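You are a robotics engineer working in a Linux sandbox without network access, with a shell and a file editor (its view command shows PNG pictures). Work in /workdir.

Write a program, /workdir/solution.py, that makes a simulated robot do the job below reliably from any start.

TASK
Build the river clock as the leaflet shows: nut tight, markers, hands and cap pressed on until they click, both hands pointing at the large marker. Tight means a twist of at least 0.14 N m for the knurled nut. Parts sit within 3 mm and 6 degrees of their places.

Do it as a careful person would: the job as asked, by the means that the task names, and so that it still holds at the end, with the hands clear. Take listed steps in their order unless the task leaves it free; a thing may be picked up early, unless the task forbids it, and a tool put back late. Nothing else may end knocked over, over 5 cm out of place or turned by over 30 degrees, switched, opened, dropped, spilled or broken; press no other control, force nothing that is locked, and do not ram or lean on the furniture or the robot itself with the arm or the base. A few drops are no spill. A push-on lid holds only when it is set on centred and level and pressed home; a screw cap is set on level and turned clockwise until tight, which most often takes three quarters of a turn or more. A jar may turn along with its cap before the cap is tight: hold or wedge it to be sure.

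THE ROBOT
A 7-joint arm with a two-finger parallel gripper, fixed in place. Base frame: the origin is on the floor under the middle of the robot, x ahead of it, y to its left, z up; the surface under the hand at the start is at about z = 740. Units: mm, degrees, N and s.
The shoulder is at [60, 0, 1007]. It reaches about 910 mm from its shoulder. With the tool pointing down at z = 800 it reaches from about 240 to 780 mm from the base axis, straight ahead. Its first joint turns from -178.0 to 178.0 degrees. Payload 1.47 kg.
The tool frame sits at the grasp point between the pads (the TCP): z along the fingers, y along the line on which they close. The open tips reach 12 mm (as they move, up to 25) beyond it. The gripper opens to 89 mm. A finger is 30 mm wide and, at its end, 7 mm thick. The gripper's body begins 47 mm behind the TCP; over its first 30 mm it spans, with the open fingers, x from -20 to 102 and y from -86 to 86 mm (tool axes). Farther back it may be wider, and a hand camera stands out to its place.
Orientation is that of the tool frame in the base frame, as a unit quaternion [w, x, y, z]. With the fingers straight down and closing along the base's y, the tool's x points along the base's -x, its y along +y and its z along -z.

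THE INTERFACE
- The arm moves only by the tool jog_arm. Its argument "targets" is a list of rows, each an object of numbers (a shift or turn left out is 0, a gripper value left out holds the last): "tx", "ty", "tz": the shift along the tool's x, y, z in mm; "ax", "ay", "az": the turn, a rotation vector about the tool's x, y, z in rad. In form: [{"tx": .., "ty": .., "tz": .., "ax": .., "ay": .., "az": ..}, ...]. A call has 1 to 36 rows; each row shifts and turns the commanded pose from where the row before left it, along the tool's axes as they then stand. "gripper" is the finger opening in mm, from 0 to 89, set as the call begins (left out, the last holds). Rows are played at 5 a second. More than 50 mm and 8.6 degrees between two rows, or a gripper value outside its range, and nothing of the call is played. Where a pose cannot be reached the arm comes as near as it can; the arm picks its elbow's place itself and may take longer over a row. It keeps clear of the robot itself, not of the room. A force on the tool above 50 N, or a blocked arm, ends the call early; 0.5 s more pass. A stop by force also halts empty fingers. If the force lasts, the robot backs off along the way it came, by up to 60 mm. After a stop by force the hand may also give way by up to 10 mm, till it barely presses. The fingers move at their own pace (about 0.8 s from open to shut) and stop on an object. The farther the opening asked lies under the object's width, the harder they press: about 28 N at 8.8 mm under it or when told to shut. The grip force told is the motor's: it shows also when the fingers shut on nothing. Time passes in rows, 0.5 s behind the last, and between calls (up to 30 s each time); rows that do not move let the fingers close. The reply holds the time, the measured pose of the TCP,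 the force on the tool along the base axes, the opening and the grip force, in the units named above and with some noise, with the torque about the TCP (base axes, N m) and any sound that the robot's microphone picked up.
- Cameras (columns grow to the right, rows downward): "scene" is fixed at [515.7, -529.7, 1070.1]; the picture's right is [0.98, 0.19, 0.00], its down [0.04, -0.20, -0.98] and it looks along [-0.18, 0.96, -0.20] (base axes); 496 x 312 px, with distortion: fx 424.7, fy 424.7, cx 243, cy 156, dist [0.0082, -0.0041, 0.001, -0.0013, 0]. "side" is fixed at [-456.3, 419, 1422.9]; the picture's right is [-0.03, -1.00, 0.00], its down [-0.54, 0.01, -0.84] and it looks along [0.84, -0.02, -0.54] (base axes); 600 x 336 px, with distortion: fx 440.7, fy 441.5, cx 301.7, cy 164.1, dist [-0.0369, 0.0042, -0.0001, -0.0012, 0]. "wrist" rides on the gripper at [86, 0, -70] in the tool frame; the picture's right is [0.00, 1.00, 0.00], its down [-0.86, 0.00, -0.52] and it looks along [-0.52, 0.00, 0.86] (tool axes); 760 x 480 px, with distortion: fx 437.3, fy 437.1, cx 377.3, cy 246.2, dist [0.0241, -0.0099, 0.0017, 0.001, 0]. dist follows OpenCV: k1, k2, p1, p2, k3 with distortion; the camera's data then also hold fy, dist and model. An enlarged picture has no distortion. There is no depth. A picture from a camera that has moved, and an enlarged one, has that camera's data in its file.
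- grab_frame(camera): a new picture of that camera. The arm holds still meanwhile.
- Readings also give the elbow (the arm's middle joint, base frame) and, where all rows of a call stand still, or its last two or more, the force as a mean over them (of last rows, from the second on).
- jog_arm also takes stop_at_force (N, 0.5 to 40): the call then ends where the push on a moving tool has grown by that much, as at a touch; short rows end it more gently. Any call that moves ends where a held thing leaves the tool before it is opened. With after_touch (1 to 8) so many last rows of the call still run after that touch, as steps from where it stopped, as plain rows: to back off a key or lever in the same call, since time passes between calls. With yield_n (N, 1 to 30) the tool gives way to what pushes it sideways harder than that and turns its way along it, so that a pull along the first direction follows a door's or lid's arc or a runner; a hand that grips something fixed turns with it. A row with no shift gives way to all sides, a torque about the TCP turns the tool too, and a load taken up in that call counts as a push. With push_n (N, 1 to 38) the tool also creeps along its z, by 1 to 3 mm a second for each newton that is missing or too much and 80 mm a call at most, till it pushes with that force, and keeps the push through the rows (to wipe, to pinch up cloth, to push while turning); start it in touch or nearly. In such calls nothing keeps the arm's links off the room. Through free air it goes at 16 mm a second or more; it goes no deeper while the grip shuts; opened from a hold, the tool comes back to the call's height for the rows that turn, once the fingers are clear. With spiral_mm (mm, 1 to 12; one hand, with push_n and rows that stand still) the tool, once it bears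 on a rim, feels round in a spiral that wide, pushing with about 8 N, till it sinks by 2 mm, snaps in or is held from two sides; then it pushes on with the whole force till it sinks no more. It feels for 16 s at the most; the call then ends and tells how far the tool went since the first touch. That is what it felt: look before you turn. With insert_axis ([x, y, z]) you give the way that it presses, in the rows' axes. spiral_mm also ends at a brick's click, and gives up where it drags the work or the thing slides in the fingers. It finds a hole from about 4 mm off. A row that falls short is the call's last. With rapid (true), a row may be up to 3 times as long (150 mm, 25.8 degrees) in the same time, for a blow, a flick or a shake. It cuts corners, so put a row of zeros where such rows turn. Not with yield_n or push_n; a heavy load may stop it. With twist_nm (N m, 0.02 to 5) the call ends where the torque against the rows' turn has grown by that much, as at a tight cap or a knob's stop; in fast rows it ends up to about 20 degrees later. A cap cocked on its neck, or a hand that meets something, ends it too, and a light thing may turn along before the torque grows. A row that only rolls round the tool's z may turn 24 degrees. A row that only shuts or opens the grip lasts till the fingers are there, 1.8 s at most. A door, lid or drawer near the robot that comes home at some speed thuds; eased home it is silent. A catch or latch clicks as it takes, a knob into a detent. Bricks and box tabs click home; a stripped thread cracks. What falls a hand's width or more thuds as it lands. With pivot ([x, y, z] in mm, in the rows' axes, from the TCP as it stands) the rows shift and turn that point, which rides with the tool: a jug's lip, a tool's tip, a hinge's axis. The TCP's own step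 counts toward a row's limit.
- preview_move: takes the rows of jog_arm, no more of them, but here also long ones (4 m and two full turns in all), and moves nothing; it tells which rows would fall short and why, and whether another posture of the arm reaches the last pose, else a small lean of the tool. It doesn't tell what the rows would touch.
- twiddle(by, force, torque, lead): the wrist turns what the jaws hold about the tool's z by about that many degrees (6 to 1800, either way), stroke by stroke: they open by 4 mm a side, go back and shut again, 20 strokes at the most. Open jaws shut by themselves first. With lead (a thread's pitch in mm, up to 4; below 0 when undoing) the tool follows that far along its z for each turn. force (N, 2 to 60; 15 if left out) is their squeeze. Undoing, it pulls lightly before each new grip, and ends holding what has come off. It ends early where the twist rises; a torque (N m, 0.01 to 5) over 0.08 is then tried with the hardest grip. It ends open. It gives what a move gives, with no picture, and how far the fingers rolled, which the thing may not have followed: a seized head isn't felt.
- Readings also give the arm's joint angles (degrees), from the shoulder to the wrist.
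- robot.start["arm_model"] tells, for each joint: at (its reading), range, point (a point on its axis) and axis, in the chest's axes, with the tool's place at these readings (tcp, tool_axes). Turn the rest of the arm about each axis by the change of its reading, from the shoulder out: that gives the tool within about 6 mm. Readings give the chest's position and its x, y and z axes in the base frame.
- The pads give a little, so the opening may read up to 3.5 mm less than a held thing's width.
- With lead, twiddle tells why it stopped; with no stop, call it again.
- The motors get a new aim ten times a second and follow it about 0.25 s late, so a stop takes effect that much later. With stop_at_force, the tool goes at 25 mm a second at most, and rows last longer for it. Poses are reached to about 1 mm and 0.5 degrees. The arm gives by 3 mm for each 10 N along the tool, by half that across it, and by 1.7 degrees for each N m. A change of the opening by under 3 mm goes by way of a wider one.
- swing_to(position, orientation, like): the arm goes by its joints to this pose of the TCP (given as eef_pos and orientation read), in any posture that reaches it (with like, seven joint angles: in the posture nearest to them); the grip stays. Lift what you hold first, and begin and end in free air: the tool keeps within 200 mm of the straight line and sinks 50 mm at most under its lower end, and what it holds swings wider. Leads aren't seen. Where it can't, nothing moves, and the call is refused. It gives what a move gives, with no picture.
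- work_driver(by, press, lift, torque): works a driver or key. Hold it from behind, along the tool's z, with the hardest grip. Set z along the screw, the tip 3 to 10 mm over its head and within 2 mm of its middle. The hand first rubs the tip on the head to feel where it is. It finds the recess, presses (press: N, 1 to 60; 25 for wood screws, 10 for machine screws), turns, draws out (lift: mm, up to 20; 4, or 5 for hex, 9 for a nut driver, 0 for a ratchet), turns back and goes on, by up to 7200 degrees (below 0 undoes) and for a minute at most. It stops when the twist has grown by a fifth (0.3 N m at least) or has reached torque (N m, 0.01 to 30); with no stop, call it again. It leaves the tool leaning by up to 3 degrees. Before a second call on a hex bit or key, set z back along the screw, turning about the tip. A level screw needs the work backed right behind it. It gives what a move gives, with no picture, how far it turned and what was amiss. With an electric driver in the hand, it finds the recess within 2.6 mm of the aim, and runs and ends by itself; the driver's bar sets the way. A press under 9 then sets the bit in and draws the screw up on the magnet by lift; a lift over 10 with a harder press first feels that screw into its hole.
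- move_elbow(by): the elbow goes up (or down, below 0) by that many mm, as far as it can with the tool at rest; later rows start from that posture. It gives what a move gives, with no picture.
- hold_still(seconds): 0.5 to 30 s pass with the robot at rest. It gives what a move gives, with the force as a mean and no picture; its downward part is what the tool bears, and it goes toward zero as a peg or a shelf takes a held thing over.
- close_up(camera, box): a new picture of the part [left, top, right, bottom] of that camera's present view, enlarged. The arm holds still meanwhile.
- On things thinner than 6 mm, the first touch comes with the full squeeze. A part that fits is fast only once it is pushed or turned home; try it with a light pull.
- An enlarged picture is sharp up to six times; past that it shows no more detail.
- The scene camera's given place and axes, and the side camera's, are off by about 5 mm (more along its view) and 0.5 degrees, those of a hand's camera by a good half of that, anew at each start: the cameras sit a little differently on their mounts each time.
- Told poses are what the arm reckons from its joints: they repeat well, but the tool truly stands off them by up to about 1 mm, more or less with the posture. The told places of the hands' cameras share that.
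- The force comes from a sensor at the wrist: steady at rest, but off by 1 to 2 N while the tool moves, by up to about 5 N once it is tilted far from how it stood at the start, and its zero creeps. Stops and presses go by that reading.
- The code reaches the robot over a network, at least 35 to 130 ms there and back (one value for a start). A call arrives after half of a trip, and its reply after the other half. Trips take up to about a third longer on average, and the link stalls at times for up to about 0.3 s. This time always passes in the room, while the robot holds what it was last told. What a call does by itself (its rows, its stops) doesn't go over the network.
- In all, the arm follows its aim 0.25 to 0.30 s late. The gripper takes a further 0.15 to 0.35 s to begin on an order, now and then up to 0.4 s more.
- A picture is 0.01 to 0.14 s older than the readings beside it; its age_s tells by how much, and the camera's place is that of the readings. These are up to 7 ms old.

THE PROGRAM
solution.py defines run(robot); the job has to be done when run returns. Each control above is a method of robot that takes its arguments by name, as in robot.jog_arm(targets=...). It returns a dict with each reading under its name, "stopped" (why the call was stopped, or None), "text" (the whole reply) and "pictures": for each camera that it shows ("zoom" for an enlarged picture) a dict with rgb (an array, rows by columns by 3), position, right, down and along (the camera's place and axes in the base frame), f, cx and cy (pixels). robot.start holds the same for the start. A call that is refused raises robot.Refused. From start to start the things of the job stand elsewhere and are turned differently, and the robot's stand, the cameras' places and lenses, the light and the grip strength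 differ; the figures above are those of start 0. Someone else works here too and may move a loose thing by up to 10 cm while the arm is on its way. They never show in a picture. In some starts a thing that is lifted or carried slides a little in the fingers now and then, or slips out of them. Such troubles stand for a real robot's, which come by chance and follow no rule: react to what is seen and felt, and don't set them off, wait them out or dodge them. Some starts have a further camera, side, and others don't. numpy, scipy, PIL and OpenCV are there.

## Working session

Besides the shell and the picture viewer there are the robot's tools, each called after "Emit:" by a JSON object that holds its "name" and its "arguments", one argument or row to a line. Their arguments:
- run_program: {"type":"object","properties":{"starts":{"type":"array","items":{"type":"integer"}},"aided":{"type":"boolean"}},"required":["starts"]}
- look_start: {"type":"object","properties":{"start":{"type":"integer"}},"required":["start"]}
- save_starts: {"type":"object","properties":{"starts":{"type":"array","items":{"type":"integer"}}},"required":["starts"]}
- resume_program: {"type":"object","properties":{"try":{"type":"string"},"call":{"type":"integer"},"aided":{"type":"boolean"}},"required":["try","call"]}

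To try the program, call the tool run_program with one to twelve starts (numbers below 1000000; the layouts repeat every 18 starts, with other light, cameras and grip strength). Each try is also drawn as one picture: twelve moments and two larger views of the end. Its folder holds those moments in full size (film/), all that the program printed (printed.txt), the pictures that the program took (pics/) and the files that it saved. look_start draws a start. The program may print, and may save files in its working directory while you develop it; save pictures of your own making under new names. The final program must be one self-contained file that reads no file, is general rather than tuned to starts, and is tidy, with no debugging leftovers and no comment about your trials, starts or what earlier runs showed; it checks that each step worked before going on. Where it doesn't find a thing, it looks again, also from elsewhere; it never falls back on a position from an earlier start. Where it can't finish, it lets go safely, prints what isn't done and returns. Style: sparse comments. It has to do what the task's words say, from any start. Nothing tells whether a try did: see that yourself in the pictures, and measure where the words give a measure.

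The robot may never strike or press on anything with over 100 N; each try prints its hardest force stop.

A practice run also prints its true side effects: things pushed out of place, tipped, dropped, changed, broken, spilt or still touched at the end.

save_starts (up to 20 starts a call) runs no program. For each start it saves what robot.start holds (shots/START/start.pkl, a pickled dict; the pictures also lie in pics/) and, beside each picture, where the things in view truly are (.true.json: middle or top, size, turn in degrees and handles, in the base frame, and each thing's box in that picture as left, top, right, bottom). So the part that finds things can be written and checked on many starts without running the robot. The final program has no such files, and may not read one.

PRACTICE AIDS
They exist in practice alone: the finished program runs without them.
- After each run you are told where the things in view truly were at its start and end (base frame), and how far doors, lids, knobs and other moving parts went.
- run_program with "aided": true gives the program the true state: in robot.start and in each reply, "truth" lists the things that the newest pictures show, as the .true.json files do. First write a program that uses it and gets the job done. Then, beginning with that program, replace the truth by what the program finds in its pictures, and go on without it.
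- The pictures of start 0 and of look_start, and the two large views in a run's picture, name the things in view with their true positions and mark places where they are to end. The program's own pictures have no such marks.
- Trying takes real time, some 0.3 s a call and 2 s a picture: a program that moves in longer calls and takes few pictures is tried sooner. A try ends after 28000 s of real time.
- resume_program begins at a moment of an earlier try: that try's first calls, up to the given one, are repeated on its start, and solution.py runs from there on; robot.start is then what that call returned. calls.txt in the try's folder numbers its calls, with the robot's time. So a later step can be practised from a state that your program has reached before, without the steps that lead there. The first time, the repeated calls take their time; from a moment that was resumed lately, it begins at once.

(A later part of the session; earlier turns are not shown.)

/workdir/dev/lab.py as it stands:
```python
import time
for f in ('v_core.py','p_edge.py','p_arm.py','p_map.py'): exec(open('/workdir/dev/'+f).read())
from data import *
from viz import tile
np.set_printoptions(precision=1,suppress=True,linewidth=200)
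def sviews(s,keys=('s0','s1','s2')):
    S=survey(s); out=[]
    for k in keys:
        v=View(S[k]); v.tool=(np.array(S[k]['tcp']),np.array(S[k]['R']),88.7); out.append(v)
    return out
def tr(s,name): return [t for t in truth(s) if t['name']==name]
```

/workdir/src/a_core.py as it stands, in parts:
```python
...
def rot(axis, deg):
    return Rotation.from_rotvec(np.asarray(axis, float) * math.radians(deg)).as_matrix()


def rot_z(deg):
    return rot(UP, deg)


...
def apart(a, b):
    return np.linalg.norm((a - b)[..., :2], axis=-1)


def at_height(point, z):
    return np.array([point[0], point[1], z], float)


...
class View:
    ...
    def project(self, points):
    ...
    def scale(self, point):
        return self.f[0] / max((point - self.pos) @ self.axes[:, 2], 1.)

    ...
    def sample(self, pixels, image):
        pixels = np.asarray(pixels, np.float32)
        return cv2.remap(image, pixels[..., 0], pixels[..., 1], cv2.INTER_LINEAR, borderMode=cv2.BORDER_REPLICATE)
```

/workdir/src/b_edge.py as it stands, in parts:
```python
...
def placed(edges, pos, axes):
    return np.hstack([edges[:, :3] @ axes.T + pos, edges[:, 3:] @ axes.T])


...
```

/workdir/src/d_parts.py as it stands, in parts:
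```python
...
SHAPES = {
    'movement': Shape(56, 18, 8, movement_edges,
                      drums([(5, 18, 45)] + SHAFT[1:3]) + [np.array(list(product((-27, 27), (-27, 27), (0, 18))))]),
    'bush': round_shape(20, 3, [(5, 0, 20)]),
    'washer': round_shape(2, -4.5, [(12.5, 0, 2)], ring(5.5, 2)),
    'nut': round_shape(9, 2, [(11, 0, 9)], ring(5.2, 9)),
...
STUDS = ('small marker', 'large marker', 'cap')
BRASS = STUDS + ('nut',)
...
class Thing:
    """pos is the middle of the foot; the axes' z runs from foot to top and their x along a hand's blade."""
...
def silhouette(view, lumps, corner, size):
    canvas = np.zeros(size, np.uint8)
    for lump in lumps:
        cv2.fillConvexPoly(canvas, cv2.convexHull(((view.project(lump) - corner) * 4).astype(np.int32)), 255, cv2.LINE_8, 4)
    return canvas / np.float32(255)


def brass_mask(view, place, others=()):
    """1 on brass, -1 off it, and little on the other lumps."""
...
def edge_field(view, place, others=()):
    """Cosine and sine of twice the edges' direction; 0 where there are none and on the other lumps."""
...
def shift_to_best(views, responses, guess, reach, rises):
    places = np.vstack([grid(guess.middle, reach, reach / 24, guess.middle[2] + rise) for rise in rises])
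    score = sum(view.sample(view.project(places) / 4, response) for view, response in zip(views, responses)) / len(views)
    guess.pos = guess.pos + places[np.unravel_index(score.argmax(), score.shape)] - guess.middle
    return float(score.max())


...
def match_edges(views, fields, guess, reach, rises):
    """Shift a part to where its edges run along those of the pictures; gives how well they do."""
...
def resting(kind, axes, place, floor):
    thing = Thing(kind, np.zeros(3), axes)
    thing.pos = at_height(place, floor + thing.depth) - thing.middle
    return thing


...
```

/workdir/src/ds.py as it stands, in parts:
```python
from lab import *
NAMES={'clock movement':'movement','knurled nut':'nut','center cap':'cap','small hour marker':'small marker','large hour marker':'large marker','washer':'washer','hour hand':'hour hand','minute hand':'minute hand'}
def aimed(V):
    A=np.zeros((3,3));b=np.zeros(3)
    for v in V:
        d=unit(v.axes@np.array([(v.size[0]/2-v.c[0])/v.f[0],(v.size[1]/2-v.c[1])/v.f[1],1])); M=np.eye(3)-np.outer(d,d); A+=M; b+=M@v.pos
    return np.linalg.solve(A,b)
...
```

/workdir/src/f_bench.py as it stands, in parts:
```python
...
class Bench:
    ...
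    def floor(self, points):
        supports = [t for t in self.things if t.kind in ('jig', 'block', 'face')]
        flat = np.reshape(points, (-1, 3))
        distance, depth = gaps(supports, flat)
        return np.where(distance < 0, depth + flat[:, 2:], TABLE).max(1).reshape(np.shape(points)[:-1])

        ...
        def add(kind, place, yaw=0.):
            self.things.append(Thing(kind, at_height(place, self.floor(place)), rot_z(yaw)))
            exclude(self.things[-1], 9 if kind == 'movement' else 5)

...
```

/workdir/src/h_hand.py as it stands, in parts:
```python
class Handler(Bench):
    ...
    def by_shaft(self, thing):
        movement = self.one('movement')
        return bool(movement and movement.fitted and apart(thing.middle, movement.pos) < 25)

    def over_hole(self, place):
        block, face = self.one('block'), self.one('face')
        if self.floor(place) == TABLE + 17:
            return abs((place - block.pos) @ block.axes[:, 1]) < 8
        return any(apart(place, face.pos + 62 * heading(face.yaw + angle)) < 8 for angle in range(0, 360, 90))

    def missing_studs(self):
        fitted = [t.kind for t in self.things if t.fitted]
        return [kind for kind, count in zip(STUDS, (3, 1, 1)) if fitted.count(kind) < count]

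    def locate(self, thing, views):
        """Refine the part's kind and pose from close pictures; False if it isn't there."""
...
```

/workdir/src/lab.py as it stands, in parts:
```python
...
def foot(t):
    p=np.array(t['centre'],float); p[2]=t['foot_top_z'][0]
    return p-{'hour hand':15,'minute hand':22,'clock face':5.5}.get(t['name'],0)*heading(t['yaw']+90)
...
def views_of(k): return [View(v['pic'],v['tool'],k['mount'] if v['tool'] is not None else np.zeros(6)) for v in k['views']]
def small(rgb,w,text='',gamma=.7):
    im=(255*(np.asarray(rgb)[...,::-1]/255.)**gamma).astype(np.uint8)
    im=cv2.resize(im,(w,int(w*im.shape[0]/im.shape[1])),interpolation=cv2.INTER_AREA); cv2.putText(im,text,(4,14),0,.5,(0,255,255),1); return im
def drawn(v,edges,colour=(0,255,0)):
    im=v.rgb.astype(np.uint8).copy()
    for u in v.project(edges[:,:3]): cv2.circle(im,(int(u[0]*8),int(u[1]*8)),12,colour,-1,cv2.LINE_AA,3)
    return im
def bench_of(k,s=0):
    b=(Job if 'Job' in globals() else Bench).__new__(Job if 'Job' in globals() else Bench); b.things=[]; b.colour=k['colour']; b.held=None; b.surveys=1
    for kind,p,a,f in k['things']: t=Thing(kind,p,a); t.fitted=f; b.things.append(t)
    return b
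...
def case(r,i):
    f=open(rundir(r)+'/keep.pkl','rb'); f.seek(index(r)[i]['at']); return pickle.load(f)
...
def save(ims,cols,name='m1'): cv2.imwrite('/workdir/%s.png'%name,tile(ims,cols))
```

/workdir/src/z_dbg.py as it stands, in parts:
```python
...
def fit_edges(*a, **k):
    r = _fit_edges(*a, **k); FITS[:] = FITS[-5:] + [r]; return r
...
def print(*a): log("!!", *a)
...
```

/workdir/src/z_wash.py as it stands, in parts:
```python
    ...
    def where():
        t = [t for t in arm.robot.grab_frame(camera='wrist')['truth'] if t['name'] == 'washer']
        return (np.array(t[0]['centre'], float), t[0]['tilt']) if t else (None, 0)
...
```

```bash
cd /workdir/src; cat > ev.py <<'EOF'
from ds import *
tilt=lambda th: math.degrees(math.acos(np.clip(th.axes[2,2],-1,1)))
def judge(g,found,k,kinds,p):
    T=[t for t in k['truth'] if NAMES.get(t['name']) in kinds]
    near=[t for t in T if apart(np.array(t['centre']),p)<(14 if kinds[0] in BRASS else 45)]
    if not found: return ('MISS',near[0]) if near else ('non',None)
    if not T: return 'FP',None
    c=(lambda a:(a.min(0)+a.max(0))/2)(np.vstack(g.lumps))
    t=min(T,key=lambda t:apart(np.array(t['centre']),c))
    if apart(np.array(t['centre']),c)>(8 if kinds[0] in BRASS else 16): return 'FP',near and near[0]
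    if g.kind!=NAMES[t['name']]: return 'KIND',t
    if min(abs(tilt(g)-t['tilt']),abs(180-tilt(g)-t['tilt'])+99*(g.kind not in('nut','washer')))>(12 if t['tilt']>3 else 5.7): return 'TILT',t
    low=np.vstack(g.lumps)[:,2].min()
    if abs(low-t['foot_top_z'][0])>3.8 or (t['tilt']<3 and apart(g.pos,foot(t))>3): return 'POS',t
    return 'ok',t
def load(r,i):
    k=case(r,i); kind=k['name'][7:]; V=views_of(k); b=bench_of(k); g=Thing(kind,*k['guess'])
    own=[t for t in b.things if t.kind==kind and np.allclose(t.pos,g.pos)]
    if len(V)>1 and kind in BRASS+('stud','washer'):
        a=aimed(V)
        if apart(a,g.middle)<20: g=Thing(kind,at_height(a,b.floor(a)))
    b.things=[t for t in b.things if t not in own]+[g]
    return k,V,b,g
if __name__=='__main__':
    part,n=int(sys.argv[1]),int(sys.argv[2]); what=sys.argv[3].split(','); mode=sys.argv[4]
    D=[d for d in pickle.load(open('/workdir/dev/ds.pkl','rb')) if any(w in d[2] for w in what) and (d[3] or mode=='all')]
    for r,i,kind,odd,has in D[part::n]:
        k,V,b,g=load(r,i); p=g.middle; t0=time.time(); kinds=b.missing_studs() if kind in STUDS+('stud',) else [kind]
        f=b.locate(g,V); res,t=judge(g,f,k,kinds,p)
        print(res,r,i,t and (t['name'][:7],t['tilt'],t['foot_top_z'][0]),'|',f and '%s t%.0f z%.1f'%(g.kind[:7],tilt(g),np.vstack(g.lumps)[:,2].min()),'%.0fs'%(time.time()-t0),flush=True)
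EOF
export OMP_NUM_THREADS=1 OPENBLAS_NUM_THREADS=1
(timeout 560 python3 ev.py 0 2 marker,cap,nut,stud odd > e0.txt 2>&1 & timeout 560 python3 ev.py 1 2 marker,cap,nut,stud odd > e1.txt 2>&1; wait); cat e0.txt e1.txt | cut -d' ' -f1 | sort | uniq -c; cat e0.txt e1.txt | grep -v '^ok\|^non' | sort -k2,3 | sed 's/_start/\//'
```

```text
      4 FP
      6 KIND
     12 MISS
      4 POS
      1 TILT
     59 non
    104 ok
TILT 043/1 86 ('large h', 25, 777.0) | large m t0 z780.0 1s
POS 044/171 32 ('large h', 71, 735.0) | large m t69 z739.6 1s
KIND 049/174 20 ('small h', 90, 740.0) | large m t90 z738.9 1s
KIND 049/174 32 ('small h', 90, 740.0) | large m t90 z739.3 1s
KIND 049/174 36 ('small h', 90, 740.0) | large m t90 z739.2 1s
POS 049/189 32 ('large h', 71, 734.0) | large m t69 z740.1 1s
POS 052/182 113 ('large h', 90, 737.0) | large m t90 z741.0 1s
MISS 052/182 140 ('small h', 180, 784.0) | False 1s
MISS 052/182 146 ('small h', 180, 784.0) | False 1s
MISS 052/182 35 ('small h', 22, 778.0) | False 1s
MISS 052/185 139 ('small h', 90, 739.0) | False 2s
KIND 052/185 207 ('center ', 98, 738.0) | small m t90 z740.1 2s
KIND 052/185 210 ('center ', 98, 738.0) | small m t90 z739.6 1s
KIND 052/185 213 ('center ', 98, 738.0) | small m t90 z739.9 2s
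MISS 052/187 101 ('large h', 90, 749.0) | False 2s
FP 052/187 168 [] | cap t180 z782.7 1s
FP 052/187 170 [] | cap t180 z739.5 2s
FP 052/187 173 [] | cap t180 z739.3 2s
FP 052/187 176 [] | cap t180 z739.7 2s
MISS 052/187 26 ('knurled', 0, 784.0) | False 1s
MISS 052/187 30 ('knurled', 0, 784.0) | False 1s
MISS 052/187 33 ('knurled', 0, 784.0) | False 1s
MISS 052/187 37 ('knurled', 0, 784.0) | False 1s
MISS 052/187 41 ('knurled', 0, 784.0) | False 1s
MISS 052/187 44 ('knurled', 0, 784.0) | False 1s
MISS 052/187 71 ('small h', 19, 777.0) | False 2s
POS 054/207 32 ('large h', 90, 737.0) | large m t87 z740.9 2s
```

```bash
cd /workdir/src; cat > ev2.py <<'EOF'
from ev import *
ims=[]
for a in sys.argv[1:]:
    r,s,i=a.split('/'); k,V,b,g=load(r+'_start'+s,int(i)); p=g.middle
    f=b.locate(g,V)
    for v in V:
        im=v.rgb.copy()
        if f:
            e=placed(SHAPES[g.kind].edges((v.pos-g.pos)@g.axes),g.pos,g.axes); im=drawn(v,e[::2])
        h=im.shape[0]; x=(im.shape[1]-h)//2
        ims.append(small(im[:,x:x+h],250,a))
    if len(V)==1: ims.append(ims[-1]*0)
save(ims,6)
EOF
python3 ev2.py 043/1/86 049/174/20 052/182/140 052/182/35 052/185/139 052/185/207 052/187/101 052/187/168 052/187/170 052/187/26 052/187/71 054/207/32
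```

```text
(no output)
```

View /workdir/m1.png

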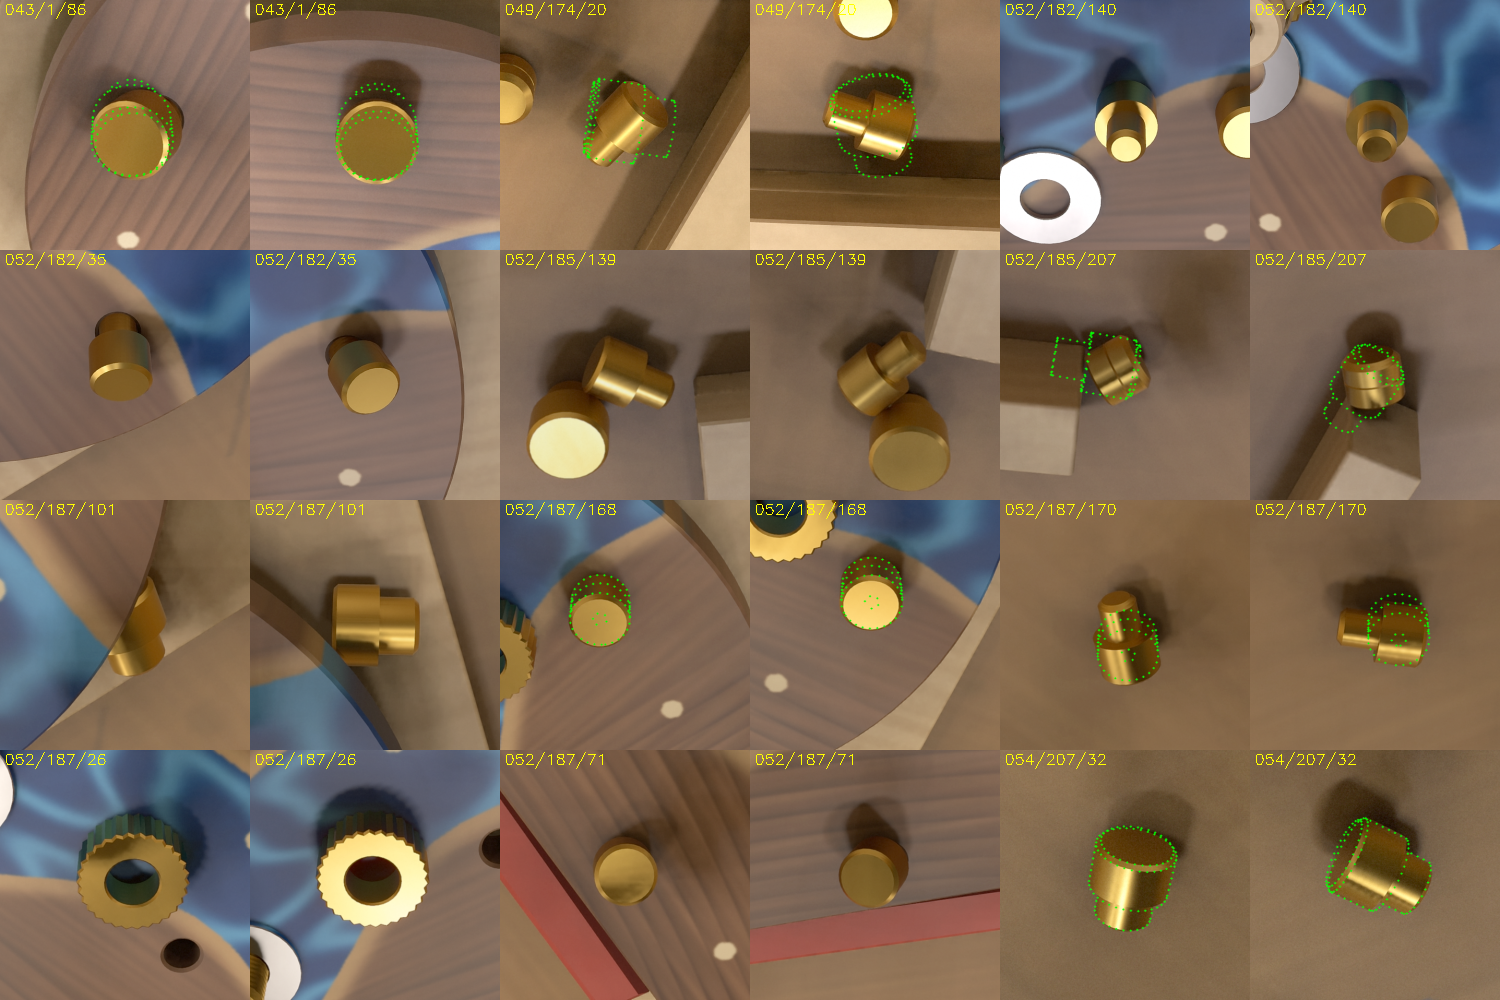

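```bash
cd /workdir/src; cat > fe.py <<'EOF'
from ev import *
def outline_response(view, mask, guess):
    lumps=guess.lumps; anchor = view.project(guess.middle)
    half = int(np.abs(view.project(np.vstack(lumps)) - anchor).max() / 4) + 2
    kernel = silhouette(view, lumps, anchor - 4 * half, (2 * half + 1,) * 2)
    return cv2.filter2D(mask, -1, kernel/kernel.sum(), borderType=cv2.BORDER_CONSTANT), kernel.sum()*16/view.scale(guess.middle)**2
def edge_response(view, field, guess):
    edges = placed(SHAPES[guess.kind].edges((view.pos - guess.pos) @ guess.axes), guess.pos, guess.axes)
    pixels = view.project(edges[:, :3])
    along = np.angle((view.project(edges[:, :3] + .2 * edges[:, 3:]) - pixels) @ [1, 1j])
    cells = np.rint((pixels - view.project(guess.middle)) / 4).astype(int)
    half = np.abs(cells).max()
    kernel = np.zeros((2 * half + 1,) * 2, np.complex64)
    np.add.at(kernel, tuple(cells.T[::-1] + half), -np.exp(2j * along) / len(cells))
    return sum(cv2.filter2D(part, -1, weights.copy(), borderType=cv2.BORDER_CONSTANT) for part, weights in zip(field, (kernel.real, kernel.imag)))
def fine_field(view,place,blur,eps=.02):
    down, right = np.gradient(cv2.GaussianBlur(view.tone, (0, 0), 1.2), axis=(0, 1))
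    field = ((right + 1j * down) ** 2).sum(2)
    field /= np.abs(field) + eps ** 2
    return [cv2.GaussianBlur(part.astype(np.float32), (0, 0), blur * view.scale(place)) for part in (field.real, field.imag)]
def agreement(view,field,g):
    edges = placed(SHAPES[g.kind].edges((view.pos - g.pos) @ g.axes), g.pos, g.axes)
    pixels = view.project(edges[:, :3])
    along = np.angle((view.project(edges[:, :3] + .2 * edges[:, 3:]) - pixels) @ [1, 1j])
    a=-(view.sample(pixels[None],field[0])[0]*np.cos(2*along)+view.sample(pixels[None],field[1])[0]*np.sin(2*along))
    return a.mean(), a.clip(0).mean(), len(a)
def groups(kind):
    def turns(tilts, step): return [rot_z(yaw) @ rot([0, 1, 0], tilt) for tilt in tilts for yaw in range(0, 360, step)]
    G=[(turns([0], 360), True), (turns([22, 42], 30), False), (turns([60, 75], 20), False), (turns([90],15),True)]
    if kind=='large marker': G.append((turns([71],15),True))
    if kind in STUDS: G.append((turns([180],360),True))
    return G
def candidates(b,g,V):
    place=g.middle; floors=[float(b.floor(place))]; kinds=b.missing_studs() if g.kind in STUDS+('stud',) else [g.kind]
    hole='marker' in kinds[0] and b.over_hole(place)
    if hole: floors.append(floors[0]-7)
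    reach = 24 if b.by_shaft(g) else 12
    rises = np.arange(0, 37, 4) if b.by_shaft(g) else np.arange(-6*hole, 13, 3)
    others = [lump for t in b.things if t.fitted and t.kind in SHAPES for lump in t.lumps[:3]]
    masks=[brass_mask(v,place,others) for v in V]; fields=[edge_field(v,place,others) for v in V]
    out=[]
    for kind in kinds:
        for gi,(group,at_rest) in enumerate(groups(kind)):
            for floor in floors if group[0][2,2]==1 and kind!='cap' else floors[:1]:
                best={}
                for axes in group:
                    t=resting(kind,axes,place,floor)
                    O=[outline_response(v,m,t) for v,m in zip(V,masks)]; E=[edge_response(v,f,t) for v,f in zip(V,fields)]
                    for w in (.15,.5):
                        u=Thing(kind,t.pos,axes); s=shift_to_best(V,[w*o[0]+e for o,e in zip(O,E)],u,reach,[0] if at_rest else rises)
                        if s>best.get(w,(-9,))[0]: best[w]=(s,u)
                done=[]
                for w,(s,u) in best.items():
                    same=[d for d in done if np.allclose(d['axes0'],u.axes) and np.linalg.norm(d['pos0']-u.pos)<.8]
                    if same: same[0]['s%g'%w]=s; continue
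                    d=dict(kind=kind,gi=gi,at_rest=at_rest,sunk=floor<floors[0],pos0=u.pos.copy(),axes0=u.axes.copy(),thing=u); d['s%g'%w]=s; done.append(d)
                out+=done
    top=max(max(d.get('s0.15',-9),d.get('s0.5',-9)-.25) for d in out)
    out=[d for d in out if max(d.get('s0.15',-9),d.get('s0.5',-9)-.25)>top-.3]
    F={bl:[fine_field(v,place,bl) for v in V] for bl in (.15,.35)}
    for d in out:
        u=d['thing']; shape=SHAPES[u.kind]; at_rest=d['at_rest']; wide=min(1,shape.width/20)
        spread = [2, 2, .7, 0, 0, 6 * u.lies] if at_rest else [3, 3, 3, 8, 8, 6]
        for reaches in [(4 * wide, 2.5 * wide, 1.2)] * (not at_rest) + [(2.5 * wide, 1.2, .6, .4)]:
            u.pos,u.axes,share=fit_edges(V,shape.edges,u.pos,u.axes,spread,reaches)
        if u.standing: u.axes=rot_z(u.yaw)
        d['share']=share
        for bl in F: d['a%g'%bl]=np.array([agreement(v,f,u) for v,f in zip(V,F[bl])])
        cov=[]
        for v,m,f in zip(V,masks,fields):
            s=silhouette(v,u.lumps,0,m.shape); px=16/v.scale(u.middle)**2; r=2*int(1.5*v.scale(u.middle)/4+.5)+1
            rim_=cv2.dilate(s,cv2.getStructuringElement(cv2.MORPH_ELLIPSE,(r+2,r+2)))-cv2.dilate(s,np.ones((3,3),np.uint8))
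            cov.append(((s*m).sum()/max(s.sum(),1),s.sum()*px,(rim_*m).sum()/max(rim_.sum(),1)))
        d['cov']=np.array(cov); d['coarse']=match_edges(V,fields,Thing(u.kind,u.pos,u.axes),.2,[0])
        d['low']=np.vstack(u.lumps)[:,2].min()-floors[0]; d['off']=apart(u.middle,place); d['tilt']=tilt(u); d['hole']=hole
    return out,kinds
if __name__=='__main__':
    part=int(sys.argv[1]); D=[d for n,d in enumerate(pickle.load(open('/workdir/dev/ds.pkl','rb'))) if d[2] in BRASS+('stud',) and (d[3] or n%3==0)]
    f=open('/workdir/dev/fe%d.pkl'%part,'wb')
    for r,i,kind,odd,has in D[part::2]:
        k,V,b,g=load(r,i); t0=time.time(); C,kinds=candidates(b,g,V)
        for d in C:
            u=d.pop('thing'); d['pos'],d['axes']=u.pos,u.axes
            T=[t for t in k['truth'] if NAMES.get(t['name']) in BRASS]
            for t in T:
                if t['tilt']>30 and t['tilt']<150: pass
            d['res']=judge(u,True,k,kinds,g.middle)[0]
        none,t=judge(g,False,k,kinds,g.middle)
        pickle.dump(dict(run=r,i=i,C=C,none=none,t=t,odd=odd),f); f.flush()
        print(r,i,len(C),none,sum(d['res']=='ok' for d in C),'%.1fs'%(time.time()-t0),flush=True)
EOF
sed -i "s/if abs(low-t\['foot_top_z'\]\[0\])>3.8 or/if abs(low-t['foot_top_z'][0])>(3.8 if t['tilt']<3 else 7) or/" ev.py
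export OMP_NUM_THREADS=1 OPENBLAS_NUM_THREADS=1
nohup python3 fe.py 0 > f0.txt 2>&1 &
nohup python3 fe.py 1 > f1.txt 2>&1 &
sleep 120; cat f0.txt | tail -20; wc -l f0.txt f1.txt
```

```text
043_start11 39 10 MISS 3 4.3s
043_start11 44 8 MISS 2 4.3s
043_start11 51 9 MISS 2 4.6s
043_start11 93 5 non 0 1.5s
043_start11 96 5 non 0 1.4s
043_start11 100 5 non 0 1.4s
043_start11 106 5 non 0 1.4s
043_start11 111 5 non 0 1.4s
043_start11 117 5 non 0 1.9s
043_start11 124 5 non 0 1.8s
044_start163 20 5 MISS 3 1.7s
044_start163 37 12 MISS 2 4.3s
044_start166 28 13 MISS 3 4.5s
044_start170 20 8 MISS 2 4.0s
044_start171 12 6 MISS 3 1.7s
044_start171 17 7 MISS 1 4.0s
044_start171 30 12 MISS 1 3.2s
044_start171 34 10 MISS 3 3.0s
044_start176 21 8 MISS 2 3.9s
044_start176 47 7 MISS 1 1.5s
  33 f0.txt
  30 f1.txt
  63 total
```

```bash
cd /workdir/runs; grep -h '^\*T' 05[5-8]*/log.txt | awk '{k=$2" "$3" "$4" "$5; n[k]++; if($6=="OK")o[k]++} END{for(k in n) print k, o[k]+0"/"n[k]}' | sort -n -k1,1 -k2,2 -k3,3; wc -l ../src/f0.txt
```

```text
lean 0 pre 16 0/4
lean 0 pre 25 0/4
lean 6 off -11 0/12
lean 6 off -15 0/12
lean 10 pre 16 0/4
lean 12 off -11 0/12
lean 12 off -15 0/12
lean 20 off -11 0/12
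lean 20 off -15 0/12
lean 25 pre 10 0/4
lean 25 pre 16 0/4
lean 45 pre 0 0/8
lean 45 pre 16 0/12
lean 45 pre 8 0/8
lean 55 off -13.5 0/6
lean 55 off -15 0/6
45 1 0 20 2/2
45 1 9 0 2/2
45 1 9 20 1/2
45 2.5 0 20 2/3
45 2.5 9 0 1/2
45 2.5 9 20 2/2
45 4 0 20 1/2
45 4 9 0 0/2
45 4 9 20 1/2
63 1 0 20 2/2
63 1 9 0 2/3
63 1 9 20 2/2
63 2.5 0 20 2/3
63 2.5 9 0 2/2
63 2.5 9 20 2/2
63 4 0 20 2/2
63 4 9 0 2/2
63 4 9 20 2/2
38 ../src/f0.txt
```

```bash
cd /workdir/src; while pgrep -f fe.py >/dev/null; do sleep 5; done; cat f0.txt f1.txt | wc -l; grep -h 'MISS 0' f0.txt f1.txt; grep -hv 's$' f0.txt f1.txt | head
```

```text
261
```

```bash
cd /workdir/src; cat > fit.py <<'EOF'
import pickle, numpy as np, sys
from scipy.optimize import minimize
D=[]
for p in (0,1):
    f=open('/workdir/dev/fe%d.pkl'%p,'rb')
    while True:
        try: D.append(pickle.load(f))
        except Exception: break
FE=dict(one=lambda d:1, share=lambda d:d['share'], a15=lambda d:d['a0.15'][:,0].mean(), a35=lambda d:d['a0.35'][:,0].mean(), coarse=lambda d:d['coarse'],
 a15min=lambda d:d['a0.15'][:,0].min(), cov=lambda d:d['cov'][:,0].mean(), larea=lambda d:np.log(d['cov'][:,1].mean()/200), rim=lambda d:d['cov'][:,2].mean(),
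 rest=lambda d:d['at_rest']*1., stand=lambda d:(d['at_rest'] and d['tilt']<5)*1., sunk=lambda d:d['sunk']*1., inv=lambda d:(d['tilt']>170)*1., off=lambda d:d['off']/10,
 covarea=lambda d:(d['cov'][:,0]*d['cov'][:,1]).mean()/200, nut=lambda d:(d['kind']=='nut')*1., cap=lambda d:(d['kind']=='cap')*1.)
def run(names,show=False,w=None):
    X=[np.array([[FE[n](d) for n in names] for d in c['C']]+[[0]*len(names)],float) for c in D]
    Y=[np.array([d['res']=='ok' for d in c['C']]+[c['none']=='non']) for c in D]
    def loss(w):
        L=0;G=0*w
        for x,y in zip(X,Y):
            s=x@w; e=np.exp(s-s.max()); p=e/e.sum(); q=e*y+1e-300; L-=np.log(q.sum()/e.sum()); G+=p@x-(q/q.sum())@x
        return L+.002*w@w,G+.004*w
    if w is None: w=minimize(loss,np.zeros(len(names)),jac=True).x
    bad=[(c,int((x@w).argmax()),x@w,y) for c,x,y in zip(D,X,Y) if not y[(x@w).argmax()]]
    print('%.1f'%loss(w)[0],len(bad),' '.join('%s %.1f'%a for a in zip(names,w)))
    if show:
        for c,j,s,y in bad:
            d=c['C'][j] if j<len(c['C']) else None; o=np.where(y,s,-99).argmax(); e=c['C'][o] if o<len(c['C']) else None
            f=lambda d:d and '%s t%.0f low%.0f %s a%.2f c%.2f'%(d['kind'][:7],d['tilt'],d['low'],d['res'],FE['a15'](d),FE['cov'](d))
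            print('  ',c['run'],c['i'],c['t'] and (c['t']['name'][:7],c['t']['tilt']),'|',f(d),'%.1f'%s[j],'|',f(e),'%.1f'%s[o])
if __name__=='__main__':
    run(list(FE),True)
    for n in ('share','a15','a35','coarse'): run(['one',n,'cov','larea','rest','sunk'])
    for n in ('share','a15','a35','coarse'): run(['one',n,'cov','rim','rest','sunk'])
    for n in ('share','a15','a35','coarse'): run(['one',n,'covarea','rest','sunk'])
EOF
python3 fit.py
```

```text
nan 158 one 0.0 share 0.0 a15 0.0 a35 0.0 coarse 0.0 a15min 0.0 cov 0.0 larea 0.0 rim 0.0 rest 0.0 stand 0.0 sunk 0.0 inv 0.0 off 0.0 covarea 0.0 nut 0.0 cap 0.0
   042_start124 21 ('large h', 0) | small m t0 low-1 KIND a0.26 c0.93 0.0 | large m t0 low-7 ok a0.67 c0.86 0.0
   042_start124 34 ('large h', 0) | large m t0 low-1 POS a0.38 c0.51 0.0 | large m t0 low-7 ok a0.69 c0.85 0.0
   043_start1 52 ('small h', 0) | small m t0 low-1 POS a0.40 c0.46 0.0 | small m t0 low-6 ok a0.75 c0.80 0.0
   043_start1 61 None | small m t0 low-1 FP a0.30 c-0.98 0.0 | None 0.0
   043_start1 68 ('small h', 0) | small m t0 low-1 POS a0.41 c0.41 0.0 | small m t0 low-6 ok a0.77 c0.77 0.0
   043_start1 73 ('small h', 90) | small m t0 low-1 TILT a0.12 c0.58 0.0 | small m t91 low-0 ok a0.49 c0.89 0.0
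   043_start1 86 ('large h', 25) | large m t0 low-2 TILT a0.39 c0.77 0.0 | large m t28 low-4 ok a0.75 c0.95 0.0
   043_start11 32 ('small h', 90) | small m t0 low-0 TILT a0.14 c0.70 0.0 | small m t87 low1 ok a0.58 c0.89 0.0
   043_start11 93 None | cap t0 low1 FP a0.18 c-0.91 0.0 | None 0.0
   043_start11 96 None | cap t0 low0 FP a-0.01 c0.00 nan | None 0.0
   043_start11 100 None | cap t0 low0 FP a0.11 c-0.67 0.0 | None 0.0
   043_start11 106 None | cap t0 low1 FP a0.18 c-0.93 0.0 | None 0.0
   043_start11 111 None | cap t0 low0 FP a0.13 c-0.52 0.0 | None 0.0
   043_start11 117 None | cap t0 low-0 FP a0.05 c-0.54 0.0 | None 0.0
   043_start11 124 None | cap t0 low0 FP a0.07 c-1.00 0.0 | None 0.0
   044_start170 20 ('center ', 0) | small m t180 low-2 KIND a0.52 c0.68 0.0 | cap t0 low1 ok a0.83 c0.82 0.0
   044_start171 17 ('center ', 0) | small m t180 low-2 KIND a0.53 c0.71 0.0 | cap t0 low1 ok a0.86 c0.89 0.0
   044_start171 30 ('large h', 180) | large m t0 low-2 TILT a0.36 c0.75 0.0 | large m t180 low-1 ok a0.72 c0.92 0.0
   044_start177 21 None | small m t0 low0 FP a0.03 c-1.00 0.0 | None 0.0
   044_start177 31 ('small h', 90) | small m t44 low0 TILT a0.22 c0.62 0.0 | small m t90 low1 ok a0.48 c0.89 0.0
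   046_start171 20 ('large h', 180) | small m t0 low-1 KIND a0.51 c0.94 0.0 | large m t180 low-0 ok a0.73 c0.92 0.0
   046_start171 36 ('large h', 90) | large m t0 low-1 TILT a0.20 c0.56 0.0 | large m t87 low0 ok a0.60 c0.90 0.0
   048_start164 20 ('large h', 0) | small m t0 low1 KIND a0.25 c0.90 0.0 | large m t0 low0 ok a0.75 c0.85 0.0
   048_start165 20 ('center ', 0) | small m t180 low-2 KIND a0.49 c0.72 0.0 | cap t0 low0 ok a0.82 c0.87 0.0
   048_start168 21 ('center ', 0) | small m t28 low-0 KIND a0.34 c0.52 0.0 | cap t0 low1 ok a0.85 c0.87 0.0
   048_start169 16 ('large h', 0) | small m t0 low-0 KIND a0.28 c0.95 0.0 | large m t0 low1 ok a0.77 c0.88 0.0
   048_start172 17 ('large h', 0) | small m t0 low-0 KIND a0.30 c0.99 0.0 | large m t0 low1 ok a0.81 c0.92 0.0
   049_start173 29 ('small h', 90) | small m t41 low-2 TILT a0.20 c0.82 0.0 | small m t97 low-1 ok a0.56 c0.90 0.0
   049_start174 20 ('small h', 90) | small m t43 low1 TILT a0.26 c0.56 0.0 | small m t87 low1 ok a0.46 c0.89 0.0
   049_start174 29 None | small m t0 low-0 FP a0.16 c-0.09 0.0 | None 0.0
   049_start174 33 ('center ', 0) | small m t28 low0 KIND a0.32 c0.49 0.0 | cap t0 low1 ok a0.82 c0.83 0.0
   049_start174 37 ('center ', 0) | small m t25 low-1 KIND a0.36 c0.50 0.0 | cap t0 low1 ok a0.81 c0.86 0.0
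   049_start174 42 ('small h', 90) | small m t23 low0 TILT a0.17 c0.71 0.0 | small m t87 low1 ok a0.49 c0.91 0.0
   049_start180 30 ('small h', 90) | small m t0 low-1 TILT a0.22 c0.54 0.0 | small m t87 low0 ok a0.60 c0.90 0.0
   049_start180 37 None | small m t0 low-0 FP a0.09 c-0.39 0.0 | None 0.0
   049_start184 30 None | small m t0 low0 FP a-0.01 c0.00 nan | None 0.0
   049_start184 33 ('large h', 0) | small m t0 low-1 KIND a0.26 c0.90 0.0 | large m t0 low-7 ok a0.74 c0.81 0.0
   049_start188 29 ('large h', 0) | large m t0 low-1 POS a0.40 c0.56 0.0 | large m t0 low-6 ok a0.75 c0.84 0.0
   049_start189 17 ('center ', 0) | small m t33 low0 KIND a0.31 c0.51 0.0 | cap t0 low1 ok a0.85 c0.80 0.0
   049_start189 30 ('large h', 180) | large m t0 low-1 TILT a0.33 c0.68 0.0 | large m t180 low-1 ok a0.71 c0.85 0.0
   049_start195 26 ('small h', 90) | small m t0 low-0 TILT a0.13 c0.62 0.0 | small m t95 low-1 ok a0.51 c0.89 0.0
   052_start182 37 ('large h', 0) | small m t0 low0 KIND a0.29 c0.92 0.0 | large m t0 low0 ok a0.74 c0.86 0.0
   052_start182 40 None | small m t0 low-1 FP a0.20 c-0.90 0.0 | None 0.0
   052_start182 53 ('small h', 90) | small m t0 low-0 TILT a0.18 c0.58 0.0 | small m t88 low-0 ok a0.51 c0.88 0.0
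   052_start182 59 None | small m t0 low0 FP a-0.00 c0.00 nan | None 0.0
   052_start182 63 None | small m t0 low-0 FP a0.18 c-0.97 0.0 | None 0.0
   052_start182 68 None | small m t0 low-0 FP a0.08 c0.28 0.0 | None 0.0
   052_start182 77 None | small m t0 low1 FP a0.10 c0.02 0.0 | None 0.0
   052_start182 81 None | small m t0 low-0 FP a0.07 c0.09 0.0 | None 0.0
   052_start182 102 None | small m t0 low1 FP a0.06 c0.37 0.0 | None 0.0
   052_start182 113 ('large h', 90) | small m t0 low-1 KIND a0.20 c0.82 0.0 | large m t88 low1 ok a0.50 c0.92 0.0
   052_start182 140 ('small h', 180) | small m t0 low-2 TILT a0.31 c0.21 0.0 | small m t180 low-0 ok a0.77 c0.38 0.0
   052_start185 35 None | nut t0 low-0 FP a0.21 c-1.00 0.0 | None 0.0
   052_start185 50 ('small h', 90) | small m t0 low0 KIND a0.18 c0.93 0.0 | small m t90 low1 ok a0.49 c0.92 0.0
   052_start185 55 None | small m t0 low0 FP a0.01 c0.00 nan | None 0.0
   052_start185 88 None | small m t0 low0 FP a0.12 c-0.42 0.0 | None 0.0
   052_start185 139 ('small h', 90) | small m t0 low0 KIND a0.18 c0.94 0.0 | small m t90 low-0 ok a0.42 c0.95 0.0
   052_start185 153 ('large h', 90) | small m t0 low-0 KIND a0.23 c0.91 0.0 | large m t80 low4 ok a0.23 c0.62 0.0
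   052_start185 202 ('small h', 90) | small m t0 low-1 TILT a0.25 c0.37 0.0 | small m t87 low0 ok a0.54 c0.89 0.0
   052_start185 208 None | small m t0 low-1 FP a0.20 c-1.00 0.0 | None 0.0
   052_start185 211 ('small h', 90) | small m t0 low-1 TILT a0.26 c0.35 0.0 | small m t87 low0 ok a0.56 c0.90 0.0
   052_start185 214 ('small h', 90) | small m t0 low-1 TILT a0.27 c0.36 0.0 | small m t87 low1 ok a0.56 c0.89 0.0
   052_start185 244 None | small m t0 low-1 FP a0.21 c-1.00 0.0 | None 0.0
   052_start187 50 None | nut t0 low-1 FP a0.19 c-0.98 0.0 | None 0.0
   052_start187 66 ('small h', 90) | small m t0 low-0 FP a0.22 c0.37 0.0 | small m t90 low1 ok a0.47 c0.88 0.0
   052_start187 71 ('small h', 19) | small m t0 low-2 TILT a0.36 c0.64 0.0 | small m t23 low-5 ok a0.66 c0.92 0.0
   052_start187 75 None | small m t0 low0 FP a0.21 c-0.93 0.0 | None 0.0
   052_start187 101 ('large h', 90) | large m t26 low2 TILT a0.16 c0.32 0.0 | large m t90 low-1 ok a0.22 c0.32 0.0
   052_start187 104 None | large m t35 low-5 FP a0.13 c-0.55 0.0 | None 0.0
   052_start187 111 ('large h', 90) | large m t0 low0 TILT a0.23 c0.78 0.0 | large m t90 low0 ok a0.39 c0.92 0.0
   052_start187 117 None | large m t0 low2 FP a0.17 c-0.58 0.0 | None 0.0
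   052_start187 129 None | large m t0 low-3 FP a0.44 c-0.44 0.0 | None 0.0
   052_start187 168 None | large m t0 low1 FP a0.23 c-0.15 0.0 | None 0.0
   052_start187 173 None | large m t41 low-0 FP a0.18 c0.26 0.0 | None 0.0
   052_start190 34 ('large h', 0) | small m t0 low0 KIND a0.26 c0.95 0.0 | large m t0 low1 ok a0.74 c0.90 0.0
   052_start190 49 ('small h', 90) | small m t0 low-1 TILT a0.17 c0.62 0.0 | small m t87 low1 ok a0.58 c0.87 0.0
   052_start190 58 ('small h', 90) | small m t38 low-2 TILT a0.21 c0.61 0.0 | small m t90 low2 ok a0.55 c0.87 0.0
   054_start205 17 ('center ', 0) | small m t90 low-1 KIND a0.29 c0.51 0.0 | cap t0 low1 ok a0.83 c0.82 0.0
   054_start207 17 ('center ', 0) | small m t28 low-1 KIND a0.38 c0.53 0.0 | cap t0 low1 ok a0.84 c0.81 0.0
   054_start207 30 ('large h', 180) | large m t0 low-1 TILT a0.36 c0.69 0.0 | large m t180 low0 ok a0.70 c0.86 0.0
   043_start1 11 None | small m t0 low-0 FP a0.05 c-0.97 0.0 | None 0.0
   043_start1 39 ('small h', 90) | small m t0 low-1 TILT a0.20 c0.59 0.0 | small m t87 low0 ok a0.56 c0.88 0.0
   043_start1 71 ('small h', 90) | small m t0 low-0 TILT a0.17 c0.66 0.0 | small m t91 low0 ok a0.57 c0.92 0.0
   043_start1 92 ('large h', 90) | large m t0 low-1 TILT a0.22 c0.71 0.0 | large m t90 low1 ok a0.55 c0.88 0.0
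   043_start11 42 ('small h', 90) | small m t45 low-0 TILT a0.29 c0.79 0.0 | small m t90 low-0 ok a0.41 c0.93 0.0
   043_start11 91 None | cap t0 low-0 FP a0.09 c0.03 0.0 | None 0.0
   043_start11 95 None | cap t0 low-1 FP a0.25 c-1.00 0.0 | None 0.0
   043_start11 98 None | cap t0 low0 FP a0.01 c-1.00 0.0 | None 0.0
   043_start11 104 None | cap t0 low-0 FP a0.01 c-1.00 0.0 | None 0.0
   043_start11 108 None | cap t0 low-1 FP a0.26 c-1.00 0.0 | None 0.0
   043_start11 113 None | cap t0 low-0 FP a0.01 c-1.00 0.0 | None 0.0
   043_start11 121 None | cap t0 low-0 FP a0.23 c-1.00 0.0 | None 0.0
   043_start11 126 None | cap t0 low1 FP a0.20 c-0.92 0.0 | None 0.0
   044_start166 19 ('large h', 0) | small m t0 low-1 KIND a0.26 c0.91 0.0 | large m t0 low-3 ok a0.52 c0.68 0.0
   044_start166 32 ('large h', 0) | large m t0 low-2 POS a0.39 c0.55 0.0 | large m t0 low-6 ok a0.73 c0.81 0.0
   044_start170 29 ('large h', 0) | large m t0 low-0 POS a0.36 c0.32 0.0 | large m t0 low-7 ok a0.73 c0.65 0.0
   044_start171 16 ('large h', 180) | small m t0 low-1 KIND a0.52 c0.94 0.0 | large m t180 low-1 ok a0.73 c0.93 0.0
   044_start171 32 ('large h', 71) | large m t0 low-3 TILT a0.29 c0.86 0.0 | large m t69 low-0 ok a0.72 c0.92 0.0
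   044_start176 26 ('small h', 0) | small m t0 low-0 POS a0.41 c0.40 0.0 | small m t0 low-6 ok a0.74 c0.79 0.0
   044_start177 23 ('small h', 90) | small m t0 low0 TILT a0.13 c0.60 0.0 | small m t97 low-0 ok a0.50 c0.87 0.0
   044_start177 29 None | small m t0 low0 FP a0.13 c-1.00 0.0 | None 0.0
   046_start171 21 ('center ', 0) | small m t25 low-2 KIND a0.40 c0.58 0.0 | cap t0 low1 ok a0.81 c0.87 0.0
   046_start171 34 ('large h', 180) | large m t0 low-2 TILT a0.36 c0.72 0.0 | large m t180 low-1 ok a0.73 c0.94 0.0
   047_start176 26 ('small h', 0) | small m t0 low-0 POS a0.40 c0.40 0.0 | small m t0 low-6 ok a0.75 c0.80 0.0
   048_start172 18 None | small m t0 low-0 FP a0.01 c-1.00 0.0 | None 0.0
   048_start172 28 ('small h', 90) | small m t38 low0 TILT a0.24 c0.43 0.0 | small m t96 low-1 ok a0.55 c0.91 0.0
   049_start173 21 ('large h', 0) | small m t0 low-0 KIND a0.29 c0.80 0.0 | large m t0 low-0 ok a0.76 c0.77 0.0
   049_start174 19 ('center ', 0) | small m t180 low-1 KIND a0.51 c0.67 0.0 | cap t0 low1 ok a0.85 c0.84 0.0
   049_start174 32 ('small h', 90) | small m t40 low0 TILT a0.22 c0.60 0.0 | small m t83 low2 ok a0.37 c0.88 0.0
   049_start174 36 ('small h', 90) | small m t41 low0 TILT a0.26 c0.66 0.0 | small m t90 low1 ok a0.45 c0.90 0.0
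   049_start174 40 ('small h', 90) | small m t38 low-0 TILT a0.21 c0.64 0.0 | small m t90 low1 ok a0.46 c0.88 0.0
   049_start175 22 ('center ', 0) | small m t180 low-2 KIND a0.54 c0.71 0.0 | cap t0 low1 ok a0.85 c0.86 0.0
   049_start179 23 ('large h', 0) | small m t0 low0 KIND a0.28 c0.94 0.0 | large m t0 low1 ok a0.71 c0.91 0.0
   049_start180 28 ('small h', 180) | small m t0 low-2 TILT a0.31 c0.68 0.0 | small m t180 low-1 ok a0.72 c0.91 0.0
   049_start181 21 ('small h', 0) | small m t0 low-1 POS a0.40 c0.33 0.0 | small m t0 low-7 ok a0.74 c0.69 0.0
   049_start184 31 None | small m t0 low0 FP a-0.04 c0.00 nan | None 0.0
   049_start184 38 ('large h', 0) | large m t0 low-1 POS a0.34 c0.48 0.0 | large m t0 low-7 ok a0.73 c0.83 0.0
   049_start189 16 ('large h', 180) | small m t0 low-1 KIND a0.49 c0.89 0.0 | large m t180 low-2 ok a0.69 c0.88 0.0
   049_start189 32 ('large h', 71) | large m t0 low-2 TILT a0.34 c0.84 0.0 | large m t69 low0 ok a0.71 c0.92 0.0
   052_start182 35 ('small h', 22) | small m t0 low-3 TILT a0.35 c0.74 0.0 | small m t20 low-4 ok a0.77 c0.81 0.0
   052_start182 38 None | small m t0 low0 FP a0.09 c-0.51 0.0 | None 0.0
   052_start182 41 ('center ', 0) | small m t31 low-1 KIND a0.31 c0.48 0.0 | cap t0 low1 ok a0.75 c0.79 0.0
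   052_start182 51 ('small h', 90) | small m t0 low0 FP a0.19 c0.46 0.0 | small m t89 low1 ok a0.54 c0.87 0.0
   052_start182 61 None | small m t0 low0 FP a0.08 c-0.09 0.0 | None 0.0
   052_start182 64 None | small m t0 low-0 FP a0.05 c0.37 0.0 | None 0.0
   052_start182 76 None | small m t0 low-1 FP a0.22 c-0.93 0.0 | None 0.0
   052_start182 79 None | small m t0 low0 FP a0.09 c-1.00 0.0 | None 0.0
   052_start182 93 None | small m t0 low-0 FP a0.09 c-0.74 0.0 | None 0.0
   052_start182 111 ('large h', 90) | small m t0 low-1 KIND a0.17 c0.91 0.0 | large m t90 low0 ok a0.26 c0.77 0.0
   052_start182 115 ('large h', 0) | small m t0 low1 KIND a0.28 c0.97 0.0 | large m t0 low1 ok a0.77 c0.92 0.0
   052_start182 146 ('small h', 180) | small m t0 low-1 TILT a0.28 c0.26 0.0 | small m t180 low-1 ok a0.70 c0.38 0.0
   052_start185 46 ('center ', 0) | small m t180 low-2 KIND a0.53 c0.70 0.0 | cap t0 low1 ok a0.84 c0.85 0.0
   052_start185 57 ('small h', 90) | small m t0 low1 KIND a0.23 c0.97 0.0 | small m t90 low0 ok a0.44 c0.94 0.0
   052_start185 66 None | small m t0 low-0 FP a0.12 c-0.41 0.0 | None 0.0
   052_start185 110 None | small m t0 low0 FP a0.10 c-0.39 0.0 | None 0.0
   052_start185 151 ('large h', 90) | small m t0 low-1 KIND a0.20 c0.89 0.0 | large m t88 low1 ok a0.60 c0.91 0.0
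   052_start185 155 ('large h', 0) | small m t0 low-0 KIND a0.32 c0.98 0.0 | large m t0 low0 ok a0.78 c0.92 0.0
   052_start185 207 ('center ', 98) | small m t0 low-1 KIND a0.28 c0.64 0.0 | cap t90 low2 ok a0.28 c0.89 0.0
   052_start185 210 ('center ', 98) | small m t0 low-0 KIND a0.25 c0.64 0.0 | cap t90 low1 ok a0.28 c0.91 0.0
   052_start185 213 ('center ', 98) | small m t0 low-1 KIND a0.26 c0.68 0.0 | cap t90 low2 ok a0.27 c0.92 0.0
   052_start185 226 None | small m t0 low-2 FP a0.20 c-0.99 0.0 | None 0.0
   052_start187 28 None | nut t0 low0 FP a0.18 c-0.97 0.0 | None 0.0
   052_start187 39 None | nut t0 low-0 FP a0.18 c-0.97 0.0 | None 0.0
   052_start187 73 None | small m t0 low0 FP a0.07 c-1.00 0.0 | None 0.0
   052_start187 98 ('large h', 90) | large m t0 low1 TILT a0.24 c0.79 0.0 | large m t90 low-0 ok a0.47 c0.95 0.0
   052_start187 103 None | large m t0 low-2 FP a0.45 c-0.44 0.0 | None 0.0
   052_start187 106 None | large m t0 low0 FP a-0.01 c0.00 nan | None 0.0
   052_start187 116 None | large m t0 low-3 FP a0.45 c-0.43 0.0 | None 0.0
   052_start187 119 None | large m t0 low0 FP a0.22 c-0.14 0.0 | None 0.0
   052_start187 134 None | large m t0 low1 FP a0.23 c-0.17 0.0 | None 0.0
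   052_start187 170 None | large m t0 low-1 FP a0.18 c0.32 0.0 | None 0.0
   052_start187 176 None | large m t45 low-0 FP a0.20 c0.39 0.0 | None 0.0
   052_start190 38 ('small h', 90) | small m t0 low-1 TILT a0.21 c0.68 0.0 | small m t87 low2 ok a0.55 c0.89 0.0
   052_start190 47 ('small h', 180) | small m t0 low-1 TILT a0.31 c0.68 0.0 | small m t180 low-0 ok a0.69 c0.93 0.0
   052_start190 60 ('small h', 90) | small m t0 low-0 TILT a0.18 c0.63 0.0 | small m t87 low1 ok a0.50 c0.88 0.0
   052_start190 69 None | large m t0 low-0 FP a0.09 c-0.77 0.0 | None 0.0
   054_start207 16 ('large h', 180) | small m t0 low-0 KIND a0.51 c0.88 0.0 | large m t180 low-1 ok a0.69 c0.87 0.0
   054_start207 32 ('large h', 90) | large m t0 low-1 TILT a0.19 c0.62 0.0 | large m t90 low1 ok a0.51 c0.87 0.0
nan 158 one 0.0 share 0.0 cov 0.0 larea 0.0 rest 0.0 sunk 0.0
nan 158 one 0.0 a15 0.0 cov 0.0 larea 0.0 rest 0.0 sunk 0.0
nan 158 one 0.0 a35 0.0 cov 0.0 larea 0.0 rest 0.0 sunk 0.0
nan 158 one 0.0 coarse 0.0 cov 0.0 larea 0.0 rest 0.0 sunk 0.0
39.4 7 one -30.6 share 28.0 cov 10.5 rim -7.6 rest 0.8 sunk 4.8
34.5 7 one -19.9 a15 19.7 cov 11.8 rim -1.6 rest 2.6 sunk 2.4
38.0 7 one -21.0 a35 22.6 cov 12.6 rim -3.2 rest 2.4 sunk 2.1
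38.4 5 one -25.2 coarse 36.1 cov 14.3 rim -7.8 rest 3.3 sunk 1.8
40.7 8 one -27.7 share 30.8 covarea 12.6 rest 0.5 sunk 4.0
31.9 7 one -16.1 a15 17.1 covarea 11.5 rest 1.9 sunk 1.6
34.2 7 one -17.4 a35 21.4 covarea 12.6 rest 2.1 sunk 1.2
40.3 7 one -20.6 coarse 38.4 covarea 14.5 rest 3.9 sunk 0.3/workdir/src/fit.py:10: RuntimeWarning: divide by zero encountered in log
  a15min=lambda d:d['a0.15'][:,0].min(), cov=lambda d:d['cov'][:,0].mean(), larea=lambda d:np.log(d['cov'][:,1].mean()/200), rim=lambda d:d['cov'][:,2].mean(),
/workdir/src/fit.py:19: RuntimeWarning: invalid value encountered in matmul
  s=x@w; e=np.exp(s-s.max()); p=e/e.sum(); q=e*y+1e-300; L-=np.log(q.sum()/e.sum()); G+=p@x-(q/q.sum())@x
/workdir/src/fit.py:22: RuntimeWarning: invalid value encountered in matmul
  bad=[(c,int((x@w).argmax()),x@w,y) for c,x,y in zip(D,X,Y) if not y[(x@w).argmax()]]
```

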